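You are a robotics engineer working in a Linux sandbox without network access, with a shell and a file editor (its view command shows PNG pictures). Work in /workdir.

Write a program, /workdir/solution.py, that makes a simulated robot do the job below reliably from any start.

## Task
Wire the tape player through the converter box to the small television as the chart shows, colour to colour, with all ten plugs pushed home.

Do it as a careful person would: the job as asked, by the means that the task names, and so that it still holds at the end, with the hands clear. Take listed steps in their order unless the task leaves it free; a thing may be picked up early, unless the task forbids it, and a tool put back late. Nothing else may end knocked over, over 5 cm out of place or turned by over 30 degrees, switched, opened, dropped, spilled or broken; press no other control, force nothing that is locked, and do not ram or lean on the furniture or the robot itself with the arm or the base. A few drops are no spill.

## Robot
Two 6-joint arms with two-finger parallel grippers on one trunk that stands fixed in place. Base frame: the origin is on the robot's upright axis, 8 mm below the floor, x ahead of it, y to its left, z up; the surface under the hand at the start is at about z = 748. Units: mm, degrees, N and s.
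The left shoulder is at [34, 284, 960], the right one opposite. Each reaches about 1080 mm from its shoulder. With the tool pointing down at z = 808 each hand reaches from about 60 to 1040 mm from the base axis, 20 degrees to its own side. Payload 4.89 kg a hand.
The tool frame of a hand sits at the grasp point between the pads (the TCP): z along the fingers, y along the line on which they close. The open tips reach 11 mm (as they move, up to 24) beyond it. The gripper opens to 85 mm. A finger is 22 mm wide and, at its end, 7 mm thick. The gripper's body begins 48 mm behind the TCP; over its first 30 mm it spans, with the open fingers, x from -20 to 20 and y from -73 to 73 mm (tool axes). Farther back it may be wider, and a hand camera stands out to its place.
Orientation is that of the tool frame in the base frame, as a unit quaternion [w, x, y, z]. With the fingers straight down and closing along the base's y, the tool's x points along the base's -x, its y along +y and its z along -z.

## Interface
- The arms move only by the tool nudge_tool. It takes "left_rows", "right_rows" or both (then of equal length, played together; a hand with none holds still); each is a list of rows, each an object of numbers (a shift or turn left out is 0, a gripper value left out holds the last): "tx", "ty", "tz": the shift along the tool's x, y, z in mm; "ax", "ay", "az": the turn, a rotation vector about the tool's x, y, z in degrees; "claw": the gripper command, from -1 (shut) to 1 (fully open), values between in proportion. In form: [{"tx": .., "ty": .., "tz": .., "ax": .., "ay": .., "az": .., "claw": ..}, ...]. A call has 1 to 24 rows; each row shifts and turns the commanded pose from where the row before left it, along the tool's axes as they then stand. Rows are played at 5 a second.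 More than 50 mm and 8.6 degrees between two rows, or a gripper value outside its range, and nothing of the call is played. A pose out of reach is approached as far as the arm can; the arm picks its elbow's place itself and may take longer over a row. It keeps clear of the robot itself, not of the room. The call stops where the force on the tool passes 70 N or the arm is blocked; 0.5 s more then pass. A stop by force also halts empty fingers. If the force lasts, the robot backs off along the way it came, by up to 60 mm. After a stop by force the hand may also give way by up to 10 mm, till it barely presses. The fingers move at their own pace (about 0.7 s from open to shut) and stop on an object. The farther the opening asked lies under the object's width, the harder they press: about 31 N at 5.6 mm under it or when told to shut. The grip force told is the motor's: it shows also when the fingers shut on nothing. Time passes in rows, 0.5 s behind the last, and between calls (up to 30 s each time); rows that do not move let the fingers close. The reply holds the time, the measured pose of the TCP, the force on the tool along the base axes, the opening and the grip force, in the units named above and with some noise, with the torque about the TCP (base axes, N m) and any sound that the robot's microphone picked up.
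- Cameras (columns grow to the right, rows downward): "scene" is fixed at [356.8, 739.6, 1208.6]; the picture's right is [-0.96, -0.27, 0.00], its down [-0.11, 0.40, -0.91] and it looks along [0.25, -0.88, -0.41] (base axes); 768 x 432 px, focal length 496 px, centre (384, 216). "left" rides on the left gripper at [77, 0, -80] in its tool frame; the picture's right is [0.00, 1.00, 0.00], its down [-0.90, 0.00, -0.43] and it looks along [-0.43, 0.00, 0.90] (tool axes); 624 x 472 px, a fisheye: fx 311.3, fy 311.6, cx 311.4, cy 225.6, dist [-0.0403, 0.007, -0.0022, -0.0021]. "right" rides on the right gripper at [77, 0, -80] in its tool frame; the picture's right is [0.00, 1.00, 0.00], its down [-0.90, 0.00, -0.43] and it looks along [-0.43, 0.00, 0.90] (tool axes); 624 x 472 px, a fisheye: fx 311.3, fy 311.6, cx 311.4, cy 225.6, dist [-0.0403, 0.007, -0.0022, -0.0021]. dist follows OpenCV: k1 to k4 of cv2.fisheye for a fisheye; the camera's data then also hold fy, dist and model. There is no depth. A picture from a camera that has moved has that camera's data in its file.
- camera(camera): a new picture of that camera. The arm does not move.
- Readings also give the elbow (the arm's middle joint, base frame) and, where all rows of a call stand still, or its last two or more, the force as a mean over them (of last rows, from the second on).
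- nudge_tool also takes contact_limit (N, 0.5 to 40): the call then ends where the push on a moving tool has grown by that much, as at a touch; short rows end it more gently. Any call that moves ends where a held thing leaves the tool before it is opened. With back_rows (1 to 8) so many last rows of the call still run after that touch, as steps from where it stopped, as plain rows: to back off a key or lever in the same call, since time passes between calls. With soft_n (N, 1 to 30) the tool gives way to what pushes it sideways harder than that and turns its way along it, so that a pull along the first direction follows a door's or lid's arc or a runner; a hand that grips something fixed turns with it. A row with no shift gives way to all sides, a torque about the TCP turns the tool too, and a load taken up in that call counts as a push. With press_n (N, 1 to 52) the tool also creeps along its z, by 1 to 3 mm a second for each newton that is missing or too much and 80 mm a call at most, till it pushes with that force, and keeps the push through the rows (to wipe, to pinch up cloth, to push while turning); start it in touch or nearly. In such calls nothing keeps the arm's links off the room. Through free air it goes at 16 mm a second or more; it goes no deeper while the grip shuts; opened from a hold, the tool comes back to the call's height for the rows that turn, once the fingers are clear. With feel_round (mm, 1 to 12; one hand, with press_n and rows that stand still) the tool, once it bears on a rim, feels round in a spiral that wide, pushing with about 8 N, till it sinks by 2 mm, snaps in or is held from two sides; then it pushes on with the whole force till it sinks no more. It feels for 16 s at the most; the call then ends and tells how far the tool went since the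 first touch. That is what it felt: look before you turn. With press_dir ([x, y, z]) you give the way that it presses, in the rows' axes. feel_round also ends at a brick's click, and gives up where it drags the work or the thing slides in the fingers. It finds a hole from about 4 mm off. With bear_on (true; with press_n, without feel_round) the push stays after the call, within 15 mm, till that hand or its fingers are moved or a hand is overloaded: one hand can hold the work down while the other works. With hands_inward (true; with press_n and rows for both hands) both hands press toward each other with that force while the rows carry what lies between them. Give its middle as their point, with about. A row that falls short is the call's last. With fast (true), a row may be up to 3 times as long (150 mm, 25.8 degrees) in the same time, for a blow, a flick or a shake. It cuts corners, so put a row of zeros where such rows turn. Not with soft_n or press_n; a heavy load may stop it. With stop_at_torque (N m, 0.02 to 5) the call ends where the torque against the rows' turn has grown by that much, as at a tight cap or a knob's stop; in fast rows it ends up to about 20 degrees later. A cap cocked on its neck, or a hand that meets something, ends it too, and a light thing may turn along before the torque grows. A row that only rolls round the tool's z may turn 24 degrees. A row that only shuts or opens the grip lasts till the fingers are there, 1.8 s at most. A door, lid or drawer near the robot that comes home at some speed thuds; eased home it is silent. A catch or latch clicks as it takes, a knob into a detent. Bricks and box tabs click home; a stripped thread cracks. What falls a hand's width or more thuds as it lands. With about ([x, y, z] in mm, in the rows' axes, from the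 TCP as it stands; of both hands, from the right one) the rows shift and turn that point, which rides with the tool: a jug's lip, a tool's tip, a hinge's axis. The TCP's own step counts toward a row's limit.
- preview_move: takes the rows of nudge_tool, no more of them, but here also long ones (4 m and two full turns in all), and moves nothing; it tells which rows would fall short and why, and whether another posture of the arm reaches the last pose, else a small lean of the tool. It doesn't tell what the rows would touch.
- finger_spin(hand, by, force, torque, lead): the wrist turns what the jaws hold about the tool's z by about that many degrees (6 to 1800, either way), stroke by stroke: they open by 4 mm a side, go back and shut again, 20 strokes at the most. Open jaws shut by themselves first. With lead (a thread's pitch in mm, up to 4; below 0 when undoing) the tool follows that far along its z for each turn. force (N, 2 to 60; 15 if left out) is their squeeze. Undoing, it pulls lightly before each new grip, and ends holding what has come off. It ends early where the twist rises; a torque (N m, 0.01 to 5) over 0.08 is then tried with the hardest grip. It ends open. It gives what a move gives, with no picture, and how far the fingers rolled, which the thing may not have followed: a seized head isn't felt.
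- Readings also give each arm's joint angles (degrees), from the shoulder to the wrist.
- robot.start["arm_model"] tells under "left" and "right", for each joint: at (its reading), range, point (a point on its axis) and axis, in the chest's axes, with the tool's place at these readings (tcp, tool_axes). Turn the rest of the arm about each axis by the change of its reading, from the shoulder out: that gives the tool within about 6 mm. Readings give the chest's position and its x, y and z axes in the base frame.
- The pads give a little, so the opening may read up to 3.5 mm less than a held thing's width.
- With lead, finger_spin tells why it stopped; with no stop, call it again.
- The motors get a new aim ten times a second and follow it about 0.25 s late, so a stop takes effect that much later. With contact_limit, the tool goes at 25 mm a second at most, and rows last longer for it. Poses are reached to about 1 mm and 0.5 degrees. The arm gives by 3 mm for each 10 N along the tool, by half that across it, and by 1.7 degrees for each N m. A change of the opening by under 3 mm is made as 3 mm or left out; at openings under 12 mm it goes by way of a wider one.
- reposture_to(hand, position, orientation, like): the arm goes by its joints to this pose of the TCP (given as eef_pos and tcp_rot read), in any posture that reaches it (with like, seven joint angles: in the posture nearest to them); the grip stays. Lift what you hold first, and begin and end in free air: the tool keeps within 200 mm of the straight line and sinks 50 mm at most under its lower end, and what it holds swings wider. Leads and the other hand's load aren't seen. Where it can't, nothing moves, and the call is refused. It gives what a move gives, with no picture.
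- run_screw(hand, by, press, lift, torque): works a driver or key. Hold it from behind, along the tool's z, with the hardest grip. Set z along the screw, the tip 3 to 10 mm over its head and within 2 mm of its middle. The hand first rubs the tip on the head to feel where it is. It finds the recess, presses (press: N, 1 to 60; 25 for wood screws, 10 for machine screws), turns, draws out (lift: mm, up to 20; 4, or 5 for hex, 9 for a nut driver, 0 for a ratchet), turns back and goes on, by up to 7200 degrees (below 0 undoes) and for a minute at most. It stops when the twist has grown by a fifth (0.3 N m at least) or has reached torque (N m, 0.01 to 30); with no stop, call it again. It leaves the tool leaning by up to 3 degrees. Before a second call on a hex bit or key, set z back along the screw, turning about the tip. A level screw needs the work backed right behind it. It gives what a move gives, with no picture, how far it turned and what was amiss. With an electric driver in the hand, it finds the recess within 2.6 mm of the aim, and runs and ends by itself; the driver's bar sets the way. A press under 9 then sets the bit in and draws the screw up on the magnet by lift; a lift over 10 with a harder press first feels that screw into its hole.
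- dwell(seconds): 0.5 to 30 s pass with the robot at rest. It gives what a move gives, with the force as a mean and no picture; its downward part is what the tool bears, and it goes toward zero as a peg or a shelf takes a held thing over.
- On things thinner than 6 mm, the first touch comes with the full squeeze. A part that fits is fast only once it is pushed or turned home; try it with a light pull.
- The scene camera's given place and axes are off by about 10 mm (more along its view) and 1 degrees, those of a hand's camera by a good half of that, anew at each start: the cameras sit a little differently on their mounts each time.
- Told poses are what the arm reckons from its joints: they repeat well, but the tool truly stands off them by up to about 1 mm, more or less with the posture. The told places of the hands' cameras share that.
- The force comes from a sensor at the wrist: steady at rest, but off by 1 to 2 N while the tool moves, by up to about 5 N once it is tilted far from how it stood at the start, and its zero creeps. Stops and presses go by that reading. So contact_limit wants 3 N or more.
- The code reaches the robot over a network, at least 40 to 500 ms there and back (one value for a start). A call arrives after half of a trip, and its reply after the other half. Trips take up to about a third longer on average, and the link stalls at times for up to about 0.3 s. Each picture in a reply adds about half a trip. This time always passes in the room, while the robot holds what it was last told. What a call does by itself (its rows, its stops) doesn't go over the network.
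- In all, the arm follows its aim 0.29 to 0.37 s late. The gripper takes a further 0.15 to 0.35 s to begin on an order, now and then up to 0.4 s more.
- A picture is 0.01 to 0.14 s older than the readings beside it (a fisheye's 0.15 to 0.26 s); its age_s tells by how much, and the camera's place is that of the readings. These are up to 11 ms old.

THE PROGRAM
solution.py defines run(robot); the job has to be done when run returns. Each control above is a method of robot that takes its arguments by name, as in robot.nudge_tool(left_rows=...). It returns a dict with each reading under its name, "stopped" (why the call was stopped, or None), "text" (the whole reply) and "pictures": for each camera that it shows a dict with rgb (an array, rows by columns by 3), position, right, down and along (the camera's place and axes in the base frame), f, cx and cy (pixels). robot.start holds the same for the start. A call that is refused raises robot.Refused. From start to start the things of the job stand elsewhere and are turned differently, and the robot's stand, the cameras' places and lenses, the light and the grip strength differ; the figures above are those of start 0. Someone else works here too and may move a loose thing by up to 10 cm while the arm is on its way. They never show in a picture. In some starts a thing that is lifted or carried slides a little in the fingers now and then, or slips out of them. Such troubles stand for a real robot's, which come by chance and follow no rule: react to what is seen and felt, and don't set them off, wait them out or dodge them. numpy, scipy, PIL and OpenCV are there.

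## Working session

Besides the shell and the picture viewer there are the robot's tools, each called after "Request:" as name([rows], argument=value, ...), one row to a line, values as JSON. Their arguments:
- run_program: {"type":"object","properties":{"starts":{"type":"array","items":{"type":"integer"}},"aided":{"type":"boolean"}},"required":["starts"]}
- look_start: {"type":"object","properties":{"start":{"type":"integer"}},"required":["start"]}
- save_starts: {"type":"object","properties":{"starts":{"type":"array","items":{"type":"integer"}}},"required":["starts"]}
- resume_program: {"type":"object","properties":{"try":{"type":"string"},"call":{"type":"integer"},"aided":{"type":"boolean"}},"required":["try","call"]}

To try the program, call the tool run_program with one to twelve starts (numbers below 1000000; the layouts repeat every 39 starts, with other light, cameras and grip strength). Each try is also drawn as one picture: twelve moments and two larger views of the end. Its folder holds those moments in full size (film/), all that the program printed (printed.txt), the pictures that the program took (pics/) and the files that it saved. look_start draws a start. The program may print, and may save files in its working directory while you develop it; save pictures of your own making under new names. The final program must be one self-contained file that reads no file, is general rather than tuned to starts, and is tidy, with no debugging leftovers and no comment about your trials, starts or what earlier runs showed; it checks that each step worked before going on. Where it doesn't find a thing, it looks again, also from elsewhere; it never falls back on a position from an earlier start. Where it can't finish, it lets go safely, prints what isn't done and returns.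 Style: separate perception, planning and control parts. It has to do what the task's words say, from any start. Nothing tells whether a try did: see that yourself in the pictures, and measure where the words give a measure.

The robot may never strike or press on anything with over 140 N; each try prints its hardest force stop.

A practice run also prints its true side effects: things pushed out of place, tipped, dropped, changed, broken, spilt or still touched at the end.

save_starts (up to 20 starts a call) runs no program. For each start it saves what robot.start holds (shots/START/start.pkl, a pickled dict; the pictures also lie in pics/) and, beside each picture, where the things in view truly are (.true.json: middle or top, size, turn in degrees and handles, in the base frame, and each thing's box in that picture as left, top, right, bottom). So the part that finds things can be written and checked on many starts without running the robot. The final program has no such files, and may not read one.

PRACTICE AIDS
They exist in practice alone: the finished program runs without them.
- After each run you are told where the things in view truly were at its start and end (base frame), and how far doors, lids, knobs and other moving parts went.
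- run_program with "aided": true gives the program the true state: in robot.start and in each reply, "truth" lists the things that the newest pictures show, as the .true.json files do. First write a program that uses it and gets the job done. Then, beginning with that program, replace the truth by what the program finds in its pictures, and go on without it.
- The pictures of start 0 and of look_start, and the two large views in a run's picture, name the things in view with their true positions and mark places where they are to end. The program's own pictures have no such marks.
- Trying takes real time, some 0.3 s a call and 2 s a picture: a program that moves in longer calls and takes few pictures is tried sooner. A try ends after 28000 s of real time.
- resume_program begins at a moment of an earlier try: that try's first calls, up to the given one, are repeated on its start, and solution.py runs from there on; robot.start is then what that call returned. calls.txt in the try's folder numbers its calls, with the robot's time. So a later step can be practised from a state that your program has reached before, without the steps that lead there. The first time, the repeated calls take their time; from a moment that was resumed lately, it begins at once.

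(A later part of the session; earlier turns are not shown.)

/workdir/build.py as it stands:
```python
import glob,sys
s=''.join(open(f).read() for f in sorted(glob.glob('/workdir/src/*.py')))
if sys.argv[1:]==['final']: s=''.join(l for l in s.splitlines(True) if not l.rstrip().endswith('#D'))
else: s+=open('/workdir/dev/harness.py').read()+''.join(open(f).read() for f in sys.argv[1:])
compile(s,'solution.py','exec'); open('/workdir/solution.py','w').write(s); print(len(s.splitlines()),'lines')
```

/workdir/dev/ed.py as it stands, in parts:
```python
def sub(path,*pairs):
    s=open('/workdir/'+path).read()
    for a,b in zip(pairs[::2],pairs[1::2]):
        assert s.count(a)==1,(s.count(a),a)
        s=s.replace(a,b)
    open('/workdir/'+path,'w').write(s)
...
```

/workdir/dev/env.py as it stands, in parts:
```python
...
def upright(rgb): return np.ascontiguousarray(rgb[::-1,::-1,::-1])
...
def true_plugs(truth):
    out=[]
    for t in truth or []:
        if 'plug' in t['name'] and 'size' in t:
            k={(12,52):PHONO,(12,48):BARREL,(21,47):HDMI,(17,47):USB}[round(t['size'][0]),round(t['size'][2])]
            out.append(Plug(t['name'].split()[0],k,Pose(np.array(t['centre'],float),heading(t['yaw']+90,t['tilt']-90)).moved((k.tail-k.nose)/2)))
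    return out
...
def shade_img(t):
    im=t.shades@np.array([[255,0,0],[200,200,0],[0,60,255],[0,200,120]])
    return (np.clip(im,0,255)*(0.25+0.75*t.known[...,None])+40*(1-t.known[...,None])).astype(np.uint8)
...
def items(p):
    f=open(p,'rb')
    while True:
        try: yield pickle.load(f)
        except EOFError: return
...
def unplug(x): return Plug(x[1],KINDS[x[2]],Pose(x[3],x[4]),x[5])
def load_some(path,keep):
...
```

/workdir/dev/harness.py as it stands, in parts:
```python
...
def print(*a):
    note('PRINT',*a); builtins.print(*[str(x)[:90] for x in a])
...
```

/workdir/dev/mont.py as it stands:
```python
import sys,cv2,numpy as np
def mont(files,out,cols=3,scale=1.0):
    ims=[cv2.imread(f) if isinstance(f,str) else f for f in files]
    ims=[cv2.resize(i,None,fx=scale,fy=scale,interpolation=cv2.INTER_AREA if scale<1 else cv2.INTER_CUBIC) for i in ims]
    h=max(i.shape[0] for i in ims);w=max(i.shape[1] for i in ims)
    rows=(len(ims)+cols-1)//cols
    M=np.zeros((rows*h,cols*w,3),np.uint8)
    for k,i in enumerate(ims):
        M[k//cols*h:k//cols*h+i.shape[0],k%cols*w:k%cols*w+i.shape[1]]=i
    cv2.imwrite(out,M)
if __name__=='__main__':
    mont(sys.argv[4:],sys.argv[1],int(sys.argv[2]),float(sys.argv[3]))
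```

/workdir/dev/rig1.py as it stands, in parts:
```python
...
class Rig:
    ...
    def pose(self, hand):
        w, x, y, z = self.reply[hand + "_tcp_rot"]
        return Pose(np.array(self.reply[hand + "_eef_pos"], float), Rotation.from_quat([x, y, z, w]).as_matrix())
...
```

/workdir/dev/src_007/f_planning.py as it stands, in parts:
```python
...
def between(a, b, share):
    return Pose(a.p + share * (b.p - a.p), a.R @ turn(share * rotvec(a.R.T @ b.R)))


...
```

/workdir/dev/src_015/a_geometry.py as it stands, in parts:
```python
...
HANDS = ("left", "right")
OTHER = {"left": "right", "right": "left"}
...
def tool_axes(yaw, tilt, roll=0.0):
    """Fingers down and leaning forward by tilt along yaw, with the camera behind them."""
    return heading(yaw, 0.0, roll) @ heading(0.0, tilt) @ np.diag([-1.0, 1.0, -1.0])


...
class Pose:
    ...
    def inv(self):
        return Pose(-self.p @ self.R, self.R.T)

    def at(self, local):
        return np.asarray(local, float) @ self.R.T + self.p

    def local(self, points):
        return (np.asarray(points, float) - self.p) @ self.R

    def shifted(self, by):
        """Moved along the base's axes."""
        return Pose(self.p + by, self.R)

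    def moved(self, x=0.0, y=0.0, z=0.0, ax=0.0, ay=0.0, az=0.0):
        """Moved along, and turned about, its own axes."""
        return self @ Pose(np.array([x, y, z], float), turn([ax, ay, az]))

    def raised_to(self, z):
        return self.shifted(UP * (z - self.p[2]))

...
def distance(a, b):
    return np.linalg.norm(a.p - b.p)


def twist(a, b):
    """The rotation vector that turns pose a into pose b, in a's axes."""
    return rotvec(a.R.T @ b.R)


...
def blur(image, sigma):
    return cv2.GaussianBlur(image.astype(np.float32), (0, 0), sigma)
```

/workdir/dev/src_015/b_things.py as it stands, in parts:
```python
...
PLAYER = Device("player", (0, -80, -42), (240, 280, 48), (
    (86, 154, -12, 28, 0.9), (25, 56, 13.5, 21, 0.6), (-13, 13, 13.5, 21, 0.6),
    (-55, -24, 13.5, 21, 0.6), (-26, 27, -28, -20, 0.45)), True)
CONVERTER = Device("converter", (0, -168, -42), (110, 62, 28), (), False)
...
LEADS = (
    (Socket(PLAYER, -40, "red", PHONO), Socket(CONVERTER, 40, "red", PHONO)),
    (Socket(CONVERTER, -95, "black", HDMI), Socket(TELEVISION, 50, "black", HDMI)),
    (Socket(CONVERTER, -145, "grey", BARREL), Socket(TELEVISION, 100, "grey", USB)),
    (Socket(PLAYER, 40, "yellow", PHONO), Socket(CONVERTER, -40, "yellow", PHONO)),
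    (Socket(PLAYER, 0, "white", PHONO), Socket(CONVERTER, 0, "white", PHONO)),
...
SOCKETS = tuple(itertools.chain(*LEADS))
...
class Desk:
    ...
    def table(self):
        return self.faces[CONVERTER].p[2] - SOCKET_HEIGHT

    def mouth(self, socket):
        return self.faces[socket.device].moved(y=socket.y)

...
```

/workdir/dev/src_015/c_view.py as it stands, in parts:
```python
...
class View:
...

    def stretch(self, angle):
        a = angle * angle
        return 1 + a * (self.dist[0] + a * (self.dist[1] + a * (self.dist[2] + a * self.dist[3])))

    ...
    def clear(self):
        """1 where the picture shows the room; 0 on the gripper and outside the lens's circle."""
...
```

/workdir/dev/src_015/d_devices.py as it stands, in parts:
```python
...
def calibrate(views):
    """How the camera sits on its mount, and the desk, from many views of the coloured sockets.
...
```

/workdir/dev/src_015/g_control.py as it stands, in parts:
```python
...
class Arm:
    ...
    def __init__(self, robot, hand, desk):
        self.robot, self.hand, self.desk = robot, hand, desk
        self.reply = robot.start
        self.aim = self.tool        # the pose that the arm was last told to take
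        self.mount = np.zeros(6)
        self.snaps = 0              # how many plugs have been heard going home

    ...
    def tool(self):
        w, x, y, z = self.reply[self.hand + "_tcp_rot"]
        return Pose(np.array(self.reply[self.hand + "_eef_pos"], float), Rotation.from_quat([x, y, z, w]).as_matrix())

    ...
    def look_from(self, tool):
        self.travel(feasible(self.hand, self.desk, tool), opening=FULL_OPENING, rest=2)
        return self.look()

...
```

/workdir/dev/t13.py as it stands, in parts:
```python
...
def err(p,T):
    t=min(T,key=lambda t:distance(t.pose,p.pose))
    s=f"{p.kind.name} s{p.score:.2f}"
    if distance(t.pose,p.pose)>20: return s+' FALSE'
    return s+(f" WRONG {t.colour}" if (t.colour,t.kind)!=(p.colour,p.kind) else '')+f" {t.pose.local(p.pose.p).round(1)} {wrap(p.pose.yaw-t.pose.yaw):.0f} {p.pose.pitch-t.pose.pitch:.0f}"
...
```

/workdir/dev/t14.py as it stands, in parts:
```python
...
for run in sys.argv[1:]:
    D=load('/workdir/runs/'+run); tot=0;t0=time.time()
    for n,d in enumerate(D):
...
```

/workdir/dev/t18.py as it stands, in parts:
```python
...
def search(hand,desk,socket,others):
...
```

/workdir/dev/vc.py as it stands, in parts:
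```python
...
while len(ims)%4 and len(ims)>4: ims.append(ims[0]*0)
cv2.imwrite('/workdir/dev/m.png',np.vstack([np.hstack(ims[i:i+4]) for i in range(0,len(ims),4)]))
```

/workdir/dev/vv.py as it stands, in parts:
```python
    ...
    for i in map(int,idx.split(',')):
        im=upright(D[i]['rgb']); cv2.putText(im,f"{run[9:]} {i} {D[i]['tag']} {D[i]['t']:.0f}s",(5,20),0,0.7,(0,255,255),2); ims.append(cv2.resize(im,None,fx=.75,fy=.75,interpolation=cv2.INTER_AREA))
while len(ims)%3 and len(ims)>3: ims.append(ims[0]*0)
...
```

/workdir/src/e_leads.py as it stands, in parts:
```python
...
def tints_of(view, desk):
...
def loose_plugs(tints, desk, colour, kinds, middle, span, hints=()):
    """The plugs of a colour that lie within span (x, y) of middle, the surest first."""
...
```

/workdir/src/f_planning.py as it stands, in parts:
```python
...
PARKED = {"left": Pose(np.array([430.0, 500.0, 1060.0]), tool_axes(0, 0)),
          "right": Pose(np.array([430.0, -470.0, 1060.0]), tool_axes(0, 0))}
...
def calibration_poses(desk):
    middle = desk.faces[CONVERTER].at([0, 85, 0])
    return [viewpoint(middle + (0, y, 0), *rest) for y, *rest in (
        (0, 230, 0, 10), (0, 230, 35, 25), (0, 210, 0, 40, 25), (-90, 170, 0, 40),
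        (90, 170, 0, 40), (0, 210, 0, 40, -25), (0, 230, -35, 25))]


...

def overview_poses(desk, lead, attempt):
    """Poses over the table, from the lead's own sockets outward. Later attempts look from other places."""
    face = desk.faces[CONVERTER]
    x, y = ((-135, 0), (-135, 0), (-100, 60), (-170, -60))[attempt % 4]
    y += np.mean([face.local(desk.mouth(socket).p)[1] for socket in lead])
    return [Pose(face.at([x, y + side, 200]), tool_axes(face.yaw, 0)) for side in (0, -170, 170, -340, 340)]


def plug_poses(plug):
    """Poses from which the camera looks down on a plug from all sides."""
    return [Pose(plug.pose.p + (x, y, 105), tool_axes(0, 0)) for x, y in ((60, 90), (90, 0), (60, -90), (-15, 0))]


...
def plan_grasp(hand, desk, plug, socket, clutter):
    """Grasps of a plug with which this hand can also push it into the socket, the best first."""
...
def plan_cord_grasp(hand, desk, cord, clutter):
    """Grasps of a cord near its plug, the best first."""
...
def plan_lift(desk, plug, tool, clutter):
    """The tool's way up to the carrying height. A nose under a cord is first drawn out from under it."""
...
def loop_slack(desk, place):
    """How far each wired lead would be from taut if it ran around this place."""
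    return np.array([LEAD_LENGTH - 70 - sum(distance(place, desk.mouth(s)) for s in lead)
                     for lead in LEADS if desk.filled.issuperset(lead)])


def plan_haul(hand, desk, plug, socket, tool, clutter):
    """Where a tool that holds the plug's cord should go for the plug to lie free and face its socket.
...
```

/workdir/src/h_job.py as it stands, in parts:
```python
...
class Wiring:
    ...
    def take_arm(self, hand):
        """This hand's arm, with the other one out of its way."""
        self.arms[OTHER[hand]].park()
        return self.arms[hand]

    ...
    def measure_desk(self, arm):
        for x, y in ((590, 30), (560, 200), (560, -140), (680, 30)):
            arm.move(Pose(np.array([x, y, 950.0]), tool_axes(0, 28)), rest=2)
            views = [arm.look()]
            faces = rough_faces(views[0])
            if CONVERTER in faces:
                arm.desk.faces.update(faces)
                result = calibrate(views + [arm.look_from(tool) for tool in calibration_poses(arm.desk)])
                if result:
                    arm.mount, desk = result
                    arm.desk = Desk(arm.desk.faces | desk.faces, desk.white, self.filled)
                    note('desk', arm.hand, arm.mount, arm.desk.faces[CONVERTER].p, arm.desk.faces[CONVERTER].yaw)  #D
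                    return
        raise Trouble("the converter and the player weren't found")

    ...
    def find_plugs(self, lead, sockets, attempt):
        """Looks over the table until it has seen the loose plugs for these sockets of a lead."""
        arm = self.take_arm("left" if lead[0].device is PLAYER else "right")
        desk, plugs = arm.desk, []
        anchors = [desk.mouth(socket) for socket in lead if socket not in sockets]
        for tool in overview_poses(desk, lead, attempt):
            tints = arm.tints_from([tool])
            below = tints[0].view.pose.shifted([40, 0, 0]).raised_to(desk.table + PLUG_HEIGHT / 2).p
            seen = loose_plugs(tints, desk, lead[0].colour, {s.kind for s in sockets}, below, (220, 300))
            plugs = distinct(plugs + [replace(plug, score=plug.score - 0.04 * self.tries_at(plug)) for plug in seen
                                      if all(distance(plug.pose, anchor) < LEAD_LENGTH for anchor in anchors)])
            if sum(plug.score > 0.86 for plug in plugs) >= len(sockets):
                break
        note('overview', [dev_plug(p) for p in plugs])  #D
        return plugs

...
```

```bash
cd /workdir && cat > /tmp/e2.py <<'EOF'
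exec(open('/workdir/dev/ed.py').read())
sub('src/c_view.py','''    def stretch(self''','''    def from_tool(self):
        """The same view of points that are given in the tool's frame."""
        return replace(self, pose=self.tool.inv() @ self.pose)

    def stretch(self''')
EOF
python /tmp/e2.py; grep -n "note" build.py | head; cat > dev/t30.py <<'EOF'
exec(open('/workdir/dev/env.py').read())
import re
N=[]
def note(*a): N.append(a)
for run in sorted(glob.glob('runs/01[45]_*')):
    P=[x for x in items(run+'/data.pkl') if x['tag']=='pick']
    ns={p['n']-1 for p in P}
    D=load_some(run,lambda i,d:i in ns)
    log=open(run+'/log.txt').read()
    out=[]
    for d in P:
        n=d['n']; desk=D[n-1]['desk']; hand=D[n-1]['hand']; plug=unplug(d['plug'])
        head=[m for m in re.finditer(r'v(\d+)\] ===== (.*) (left|right)',log) if int(m[1])<n][-1][2]
        s=[s for s in SOCKETS if str(s)==head][0]
        m=re.search(rf'v{n}\] HAUL.*by (.*)',log)
        if m:
            g=plan_cord_grasp(hand,desk,d['cord'],d['clutter'])[0]
            t=time.time(); goal=plan_haul(hand,desk,plug,s,g.tool,d['clutter']); Q=goal@g.tool.inv()@plug.pose
            print('  HAUL',run[5:],n,s,'was',m[1],'now',(goal.p-g.tool.p)[:2].round(),twist(g.tool,goal)[2].round(),'slack f',loop_slack(desk,g.tool.moved(z=24)).round(),'->',loop_slack(desk,goal.moved(z=24)).round(),'nose',loop_slack(desk,Q.moved(x=25)).round(),desk.mouth(s).local(Q.p)[:2].round(),round(time.time()-t,1))
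        else:
            G=plan_grasp(hand,desk,plug,s,d['clutter'])
            if G:
                N.clear(); plan_lift(desk,plug,G[0].tool,d['clutter']); out.append((n,N[0][1]))
    print(run[5:],[o for o in out if o[1]],len(out))
EOF
time python dev/t30.py
```

```text
014_start1 [] 10
014_start10 [(72, 15)] 10
  HAUL 014_start11 91 grey plug in the converter was [-127.62   58.85    0.  ] [ -3.87   0.   -73.91] now [-104.   56.] -104.0 slack f [-388.  122.] -> [-361.    0.] nose [-152.  135.] [-100.  -40.] 0.4
014_start11 [(79, 30)] 11
014_start12 [(77, 30), (125, 45)] 10
014_start13 [] 10
014_start15 [] 10
014_start2 [] 10
  HAUL 014_start20 131 white plug in the converter was [ 21.45 -15.11   0.  ] [ 0.7  -0.   13.36] now [-100.   19.] 13.0 slack f [ -55. -370. -366. -108.] -> [-251. -533. -528. -288.] nose [ -38. -397. -394.  -93.] [-220.  140.] 0.4
014_start20 [(74, 15), (122, 15), (141, 15)] 11
014_start22 [(120, 15)] 10
  HAUL 014_start23 69 black plug in the converter was [40.22 -8.24  0.  ] [ 4.1  -0.   78.27] now [-20.  -4.] 78.0 slack f [-99.] -> [-136.] nose [-40.] [-160.   20.] 0.3
  HAUL 014_start23 157 white plug in the converter was [80.46 -5.24  0.  ] [-0.2  -0.   -3.89] now [-46. -97.] -4.0 slack f [ -70. -392. -386. -126.] -> [-158. -308. -295. -203.] nose [ -41. -215. -203.  -95.] [-220.   20.] 0.5
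014_start23 [(60, 15), (79, 15), (144, 45)] 12
014_start4 [(129, 15)] 11
014_start8 [] 11
  HAUL 015_start18 108 yellow plug in the converter was [-39.51 -56.1    0.  ] [ -1.21   0.   -23.14] now [-40. -56.] -23.0 slack f [ 112. -204. -199.] -> [  23. -148. -137.] nose [171. -57. -52.] [-100.   60.] 0.5
015_start18 [(122, 30)] 10
015_start21 [(96, 30)] 10
  HAUL 015_start27 97 grey plug in the television was [112.04 -26.43   0.  ] [ -4.71   0.   -89.82] now [  47. -123.] -90.0 slack f [-418. -162.] -> [-556. -127.] nose [-498.  -23.] [-160.  -80.] 0.7
  HAUL 015_start27 134 grey plug in the television was [ 59.41 -36.76   0.  ] [ -4.4    0.   -83.96] now [  -6. -133.] -84.0 slack f [-370. -153.] -> [-576. -194.] nose [-498.  -24.] [-160.  -80.] 0.7
015_start27 [(110, 30), (123, 30)] 12
015_start30 [(72, 30)] 10
015_start33 [(98, 15)] 10
  HAUL 015_start34 88 grey plug in the converter was [-74.42   3.18   0.  ] [ -0.7    0.   -13.39] now [-74.   3.] -13.0 slack f [-75. 144.] -> [-142.   45.] nose [-89. 135.] [-100.    0.] 0.4
015_start34 [] 11
015_start35 [] 10
  HAUL 015_start42 71 black plug in the converter was [ 7.45 11.77  0.  ] [ 4.44 -0.   84.68] now [ 7. 12.] 85.0 slack f [2.] -> [25.] nose [65.] [-100.   60.] 0.3
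  HAUL 015_start42 106 black plug in the converter was [  8.37 -34.36   0.  ] [ 1.27  0.   24.16] now [   1. -114.] 24.0 slack f [-33.] -> [-151.] nose [-47.] [-100.  -20.] 0.3
  HAUL 015_start42 116 black plug in the converter was [ -6.34 -38.49   0.  ] [ 0.7  -0.   13.41] now [-12. -98.] 13.0 slack f [-24.] -> [-154.] nose [-47.] [-100.  -20.] 0.3
  HAUL 015_start42 172 yellow plug in the converter was [-87.7    0.17   0.  ] [ 2.04  0.   38.88] now [-88.   0.] 39.0 slack f [ 218. -250.] -> [  81. -282.] nose [ 188. -243.] [-100.  160.] 0.4
  HAUL 015_start42 279 black plug in the converter was [-11.01 -27.56   0.  ] [ 2.51  0.   47.95] now [-92. -14.] 18.0 slack f [-38. -39. -76. -51.] -> [-210. -159. -239. -220.] nose [-27. -76. -71. -43.] [-190.   60.] 0.5
015_start42 [(36, 45), (93, 15), (206, 45), (289, 45)] 16
  HAUL 015_start56 178 white plug in the converter was [-30.21  36.3    0.  ] [ -4.91   0.   -93.74] now [-30.  36.] -94.0 slack f [134. -90. -82.  51.] -> [ 100. -185. -178.   17.] nose [ 144. -318. -316.   58.] [-100.  140.] 0.5
  HAUL 015_start56 224 white plug in the converter was [-35.79 -66.16   0.  ] [ 0.57 -0.   10.82] now [-59.  77.] -79.0 slack f [186. -91. -86.  86.] -> [  94. -282. -277.   12.] nose [ 163. -299. -297.   69.] [-100.  140.] 0.5
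015_start56 [(120, 45), (156, 30), (234, 45)] 13
015_start58 [] 10
015_start65 [] 10
015_start76 [(77, 15)] 10
real	0m42.297s
user	0m39.555s
sys	0m0.782s
```

```bash
cd /workdir && cat dev/t28.py dev/t14.py; cat > dev/t31.py <<'EOF'
exec(open('/workdir/dev/env.py').read())
ims=[]
for a in sys.argv[1:]:
    run,idx=a.split(':'); idx=list(map(int,idx.split(','))); D=load_some('/workdir/runs/'+run,lambda i,d:i in idx)
    for i in idx:
        t=tints_of(D[i]['view'],D[i]['desk']); rgb=blur(D[i]['rgb'],0.7)
        g=cv2.blur(np.float32(rgb[..., 0] > 250), (101, 101)) > 0.3
        im=D[i]['rgb'].copy(); im[cv2.morphologyEx(np.uint8(g),cv2.MORPH_GRADIENT,np.ones((3,3)))>0]=(0,0,255)
        im=np.vstack([upright(im),upright(shade_img(t))]); cv2.putText(im,f"{run[9:]} {i} {D[i]['tag']}",(5,20),0,0.7,(0,255,255),2)
        ims.append(cv2.resize(im,None,fx=.65,fy=.65,interpolation=cv2.INTER_AREA))
cv2.imwrite('/workdir/dev/m.png',np.hstack(ims))
EOF
python dev/t31.py 014_start11:23 014_start4:57 015_start42:285 015_start27:76
```

```text
exec(open('/workdir/dev/env.py').read())
idx=list(map(int,sys.argv[2:]))
D=load_some('runs/'+sys.argv[1],lambda i,d:i in idx)
cols=[]
for i in idx:
    t=tints_of(D[i]['view'],D[i]['desk'])
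    cols.append(cv2.resize(np.vstack([upright(t.view.rgb),upright(shade_img(t))]),None,fx=.6,fy=.6,interpolation=cv2.INTER_AREA))
    for p in true_plugs(D[i]['truth']):
        if p.kind is USB: print(i,t.view.sample(t.view.rgb,p.pose.at([[0,0,5],[0,30,-6],[0,-30,-6]])).tolist(),t.view.sample(t.light,p.pose.at([[0,0,5]])),D[i]['desk'].white)
cv2.imwrite('dev/m.png',np.hstack(cols))
# all overview views x all colours: misses and false positives
exec(open('/workdir/dev/t13.py').read().split("if __name__")[0])
for run in sys.argv[1:]:
    D=load('/workdir/runs/'+run); tot=0;t0=time.time()
    for n,d in enumerate(D):
        if d['tag']!='find_plugs' or D[n-1]['tag']=='find_plugs': continue
        desk=d['desk']; desk.filled=filled_of(d); T=true_plugs(d['truth']); t=tints_of(d['view'],desk)
        below=t.view.pose.shifted([40,0,0]).raised_to(desk.table+6).p; out=[]
        for lead in LEADS:
            open_=[s for s in lead if s not in desk.filled]
            if not open_: continue
            f=loose_plugs([t],desk,lead[0].colour,{s.kind for s in open_},below,(220,300))
            for p in f:
                e=err(p,T)
                if ('FALSE' in e or 'WRONG' in e) and p.score>0.75: out.append(p.colour+' '+e.split('[')[0]+str(desk.faces[CONVERTER].local(p.pose.p)[:2].round()))
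            for q in T:
                if q.colour==lead[0].colour and q.pose.p[2]<desk.table+25 and abs(q.pose.p[1]-below[1])<170:
                    tot+=1; m=[p for p in f if distance(p.pose,q.pose)<15]
                    if not m or m[0].score<0.8 or abs(wrap(m[0].pose.yaw-q.pose.yaw))>30: out.append('MISS '+q.colour+str((q.pose.p-below)[:2].round())+(err(m[0],T) if m else ''))
        if out: print(run,n,re.sub(' +',' ',' | '.join(out)))
    print(run,tot,time.time()-t0)
```

View /workdir/dev/m.png

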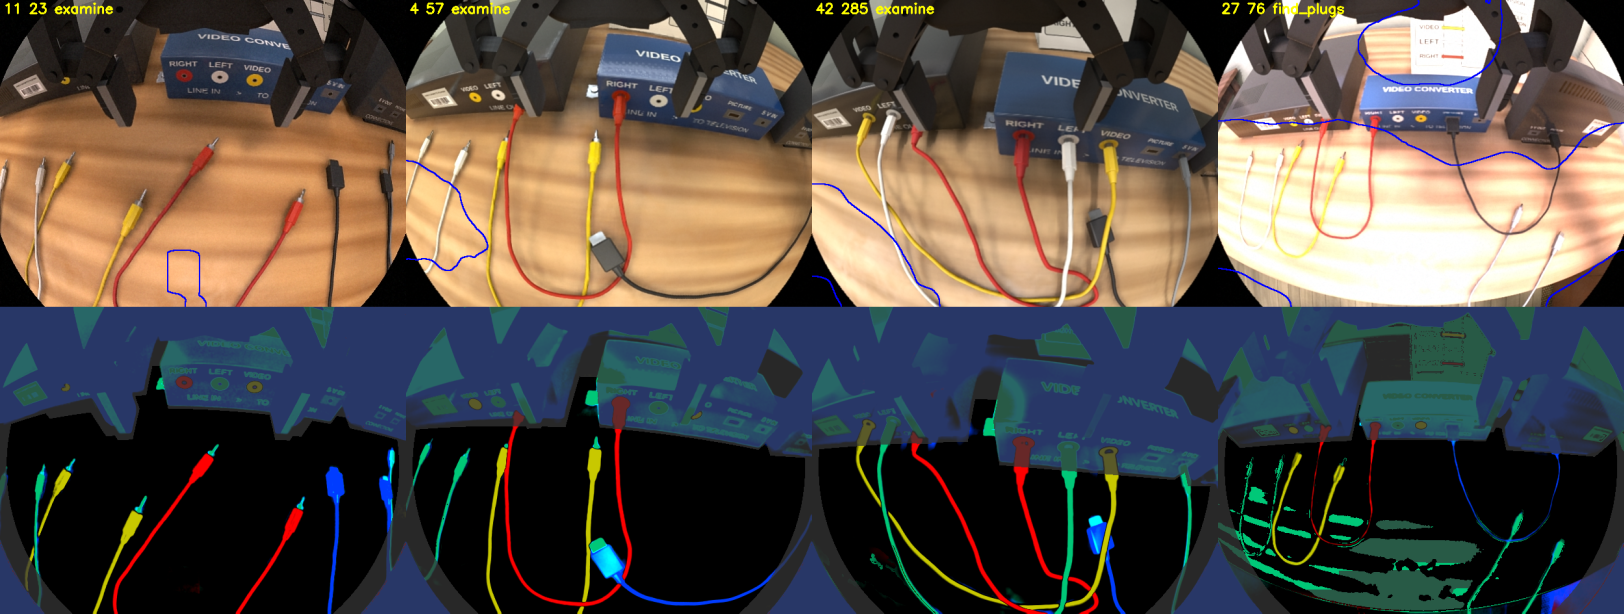

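```bash
cd /workdir && cat > dev/t32.py <<'EOF'
exec(open('/workdir/dev/env.py').read())
for run in sorted(glob.glob('runs/01[345]_*')):
    best=[]
    for i,d in enumerate(items(run+'/views.pkl')):
        if d['tag'] in('find_plugs',) or (d['tag']=='examine' and i%2):
            g=cv2.imdecode(d['png'],1)[:300,:,1]
            best.append((round(float(cv2.blur(np.float32(g>235),(101,101)).max()),2),round(float((cv2.blur(np.float32(g>235),(101,101))>.3).mean()),2),i,d['hand'][0]))
    best.sort(reverse=True)
    if best[0][0]>0.2: print(run,best[:6])
EOF
time python dev/t32.py
```

```text
runs/015_start27 [(1.0, 0.76, 115, 'r'), (1.0, 0.76, 79, 'r'), (1.0, 0.74, 95, 'r'), (1.0, 0.71, 62, 'r'), (1.0, 0.69, 46, 'r'), (1.0, 0.68, 121, 'r')]
runs/015_start42 [(0.38, 0.02, 272, 'r'), (0.2, 0.0, 285, 'r'), (0.12, 0.0, 77, 'r'), (0.11, 0.0, 47, 'r'), (0.1, 0.0, 179, 'r'), (0.09, 0.0, 268, 'r')]
real	0m14.008s
user	0m12.142s
sys	0m1.278s
```

```bash
cd /workdir && cat > /tmp/e3.py <<'EOF'
exec(open('/workdir/dev/ed.py').read())
sub('src/e_leads.py','np.float32(rgb[..., 0] > 250), (101, 101)) > 0.3','np.float32(rgb[..., 1] > 235), (101, 101)) > 0.25')
EOF
python /tmp/e3.py; cat dev/t20.py; cat > dev/t33.py <<'EOF'
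exec(open('/workdir/dev/t13.py').read().split("if __name__")[0])
D=load_some('runs/015_start27',lambda i,d:d['tag'] in('find_plugs','examine') and d['hand']=='right')
def make(B,E,K):
    def without_glare(rgb, glare, table):
        restored = rgb[..., 2:] * table / max(table[2], 1)
        blank = glare & (rgb[..., 2] > B)
        warm = glare & ~blank & (rgb[..., 1] > np.minimum((restored[..., 1] + rgb[..., 2]) / 2, 250))
        rgb = np.where(warm[..., None] & (rgb > 250), np.maximum(rgb, restored), rgb)
        stretches = cv2.dilate(cv2.erode(np.uint8(blank), np.ones(E)), np.ones(K))
        return rgb / np.maximum(rgb[..., :1] / 255, 1), blank & (stretches > 0)
    return without_glare
for par in ((251,(5,55),(15,85)),(243,(5,55),(15,85)),(235,(5,55),(15,85))):
    without_glare=make(*par); print(par)
    for n,d in D.items():
        desk=d['desk']; T=true_plugs(d['truth'])
        kinds={s.kind for s in LEADS[2] if s not in desk.filled}
        if d['tag']=='find_plugs' and kinds and n-1 not in D:
            t=tints_of(d['view'],desk); below=t.view.pose.shifted([40,0,0]).raised_to(desk.table+6).p
            f=loose_plugs([t],desk,'grey',kinds,below,(220,300))
            print('  ov',n,[(p.kind.name[0],round(p.score,2),'F' if 'FALSE' in err(p,T) else 'W' if 'WRONG' in err(p,T) else 'T') for p in f[:4]])
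EOF
time python dev/t33.py 2>&1 | sed 's/np.float..//g'
```

```text
# close looks for one colour: score of the fit that starts from the truth, and what loose_plugs gives
exec(open('/workdir/dev/t13.py').read().split("if __name__")[0])
col=sys.argv[1]
for run in sys.argv[2:]:
    D=load('/workdir/runs/'+run);out=[]
    for l in open(f'/workdir/runs/{run}/log.txt'):
        if '=====' in l: so=[s for s in SOCKETS if str(s) in l][0]
        if '] close' in l and so.colour==col and len(out)<3:
            n=int(re.search(r'v(\d+)\]',l)[1]); ds=D[n-4:n]; desk=ds[0]['desk']
            T=true_plugs(ds[-1]['truth']); c=ds[-1]['view'].tool.p+(15,0,-105)
            g=min([t for t in T if t.colour==so.colour],key=lambda t:np.linalg.norm(t.pose.p-c))
            tints=[tints_of(d['view'],desk) for d in ds]
            f=loose_plugs(tints,desk,so.colour,[so.kind],g.pose.raised_to(desk.table+6).p,(70,70),[g.moved(2,1,az=4)])
            out.append(re.sub(' +',' ',str(n)+str([err(p,T) for p in f])))
    print(run[2:],*out)
(251, (5, 55), (15, 85))
  ov 42 [('u', (0.85), 'T'), ('b', (0.8), 'T'), ('b', (0.76), 'F'), ('b', (0.76), 'F')]
  ov 58 [('u', (0.84), 'T'), ('b', (0.83), 'F'), ('b', (0.8), 'T'), ('u', (0.73), 'F')]
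  ov 74 [('b', (0.78), 'F'), ('b', (0.72), 'T'), ('u', (0.7), 'F'), ('b', (0.7), 'F')]
  ov 88 [('u', (0.76), 'F'), ('u', (0.68), 'T'), ('u', (0.66), 'F'), ('u', (0.65), 'F')]
  ov 99 [('u', (0.79), 'F'), ('u', (0.74), 'T'), ('u', (0.72), 'F')]
  ov 112 [('u', (0.78), 'T'), ('u', (0.71), 'F'), ('u', (0.64), 'F')]
  ov 125 [('u', (0.76), 'T'), ('u', (0.68), 'F')]
  ov 137 [('u', (0.93), 'T')]
(243, (5, 55), (15, 85))
  ov 42 [('b', (0.73), 'T'), ('b', (0.7), 'F'), ('b', (0.68), 'F'), ('u', (0.65), 'F')]
  ov 58 [('u', (0.78), 'F'), ('b', (0.75), 'F'), ('b', (0.71), 'F'), ('u', (0.67), 'F')]
  ov 74 [('b', (0.74), 'F'), ('b', (0.71), 'F'), ('b', (0.66), 'F'), ('u', (0.65), 'F')]
  ov 88 [('u', (0.65), 'F'), ('u', (0.64), 'F')]
  ov 99 [('u', (0.65), 'F')]
  ov 112 [('u', (0.73), 'T'), ('u', (0.67), 'F'), ('u', (0.65), 'F')]
  ov 125 [('u', (0.83), 'F'), ('u', (0.78), 'F'), ('u', (0.7), 'T')]
  ov 137 [('u', (0.93), 'T'), ('u', (0.78), 'F'), ('u', (0.74), 'F')]
(235, (5, 55), (15, 85))
  ov 42 [('b', (0.72), 'F'), ('b', (0.7), 'T'), ('b', (0.67), 'F'), ('u', (0.64), 'F')]
  ov 58 [('b', (0.76), 'F'), ('b', (0.7), 'F'), ('u', (0.65), 'F')]
  ov 74 [('b', (0.63), 'F'), ('u', (0.63), 'F')]
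  ov 88 [('u', (0.64), 'F'), ('u', (0.62), 'F')]
  ov 99 [('u', (0.67), 'F'), ('u', (0.63), 'F')]
  ov 112 [('u', (0.75), 'F'), ('u', (0.74), 'F')]
  ov 125 [('u', (0.65), 'F')]
  ov 137 [('u', (0.93), 'T'), ('u', (0.71), 'F')]
real	0m40.845s
user	0m51.220s
sys	0m0.606s
```

```bash
cd /workdir && cat > /tmp/e4.py <<'EOF'
exec(open('/workdir/dev/ed.py').read())
E,F,G,H='src/e_leads.py','src/f_planning.py','src/g_control.py','src/h_job.py'
sub(E,'''def without_glare(''','''def glare_in(rgb):
    """Mask of the regions of a picture that are overexposed."""
    return cv2.blur(np.float32(rgb[..., 1] > 235), (101, 101)) > 0.25


def without_glare(''','''    glare = cv2.blur(np.float32(rgb[..., 1] > 235), (101, 101)) > 0.25
''','''    glare = glare_in(rgb)
''')
between(F,'def overview_poses(','def plug_poses(','''def overview_poses(hand, desk, lead, attempt):
    """Poses over the table, from the lead's own sockets outward. Later attempts look from other places."""
    face = desk.faces[CONVERTER]
    x, y = ((-135, 0), (-135, 0), (-100, 60), (-170, -60))[attempt % 4]
    y += np.mean([face.local(desk.mouth(socket).p)[1] for socket in lead])
    tools = [Pose(face.at([x, y + side, 200]), tool_axes(face.yaw, 0)) for side in (0, -170, 170, -340, 340)]
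    return [tool for tool in tools if distance(tool, PARKED[OTHER[hand]]) > 260]


''')
sub(G,'''        self.snaps = 0 ''','''        self.dazzled = False        # whether its camera overexposes the table
        self.snaps = 0 ''')
sub(H,'''                result = calibrate(views + [arm.look_from(tool) for tool in calibration_poses(arm.desk)])
                if result:
''','''                views += [arm.look_from(tool) for tool in calibration_poses(arm.desk)]
                arm.dazzled = any(glare_in(view.rgb).mean() > 0.25 for view in views)
                result = calibrate(views)
                if result:
''','''        arm = self.take_arm("left" if lead[0].device is PLAYER else "right")
''','''        hands = HANDS if lead[0].device is PLAYER else HANDS[::-1]
        arm = self.take_arm(min(hands, key=lambda hand: self.arms[hand].dazzled))
''','overview_poses(desk, lead, attempt)','overview_poses(arm.hand, desk, lead, attempt)',"note('desk', arm.hand, ","note('desk', arm.hand, arm.dazzled, ")
EOF
python /tmp/e4.py; cat > dev/t32.py <<'EOF'
exec(open('/workdir/dev/env.py').read())
out=[]
for run in sorted(glob.glob('runs/01[345]_*')):
    best={'left':0,'right':0}
    for i,d in enumerate(items(run+'/views.pkl')):
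        if i>18: break
        if d['tag'] in('measure_desk','<listcomp>') :
            best[d['hand']]=max(best[d['hand']],round(float(glare_in(cv2.imdecode(d['png'],1)).mean()),2))
    out.append((run[14:],*best.values()))
print([o for o in out if max(o[1:])>0.03])
EOF
python dev/t32.py; python build.py; python -c "import solution"
```

```text
[('23', 0, 0.05), ('23', 0, 0.06), ('27', 0.14, 0.55)]
1753 lines
```

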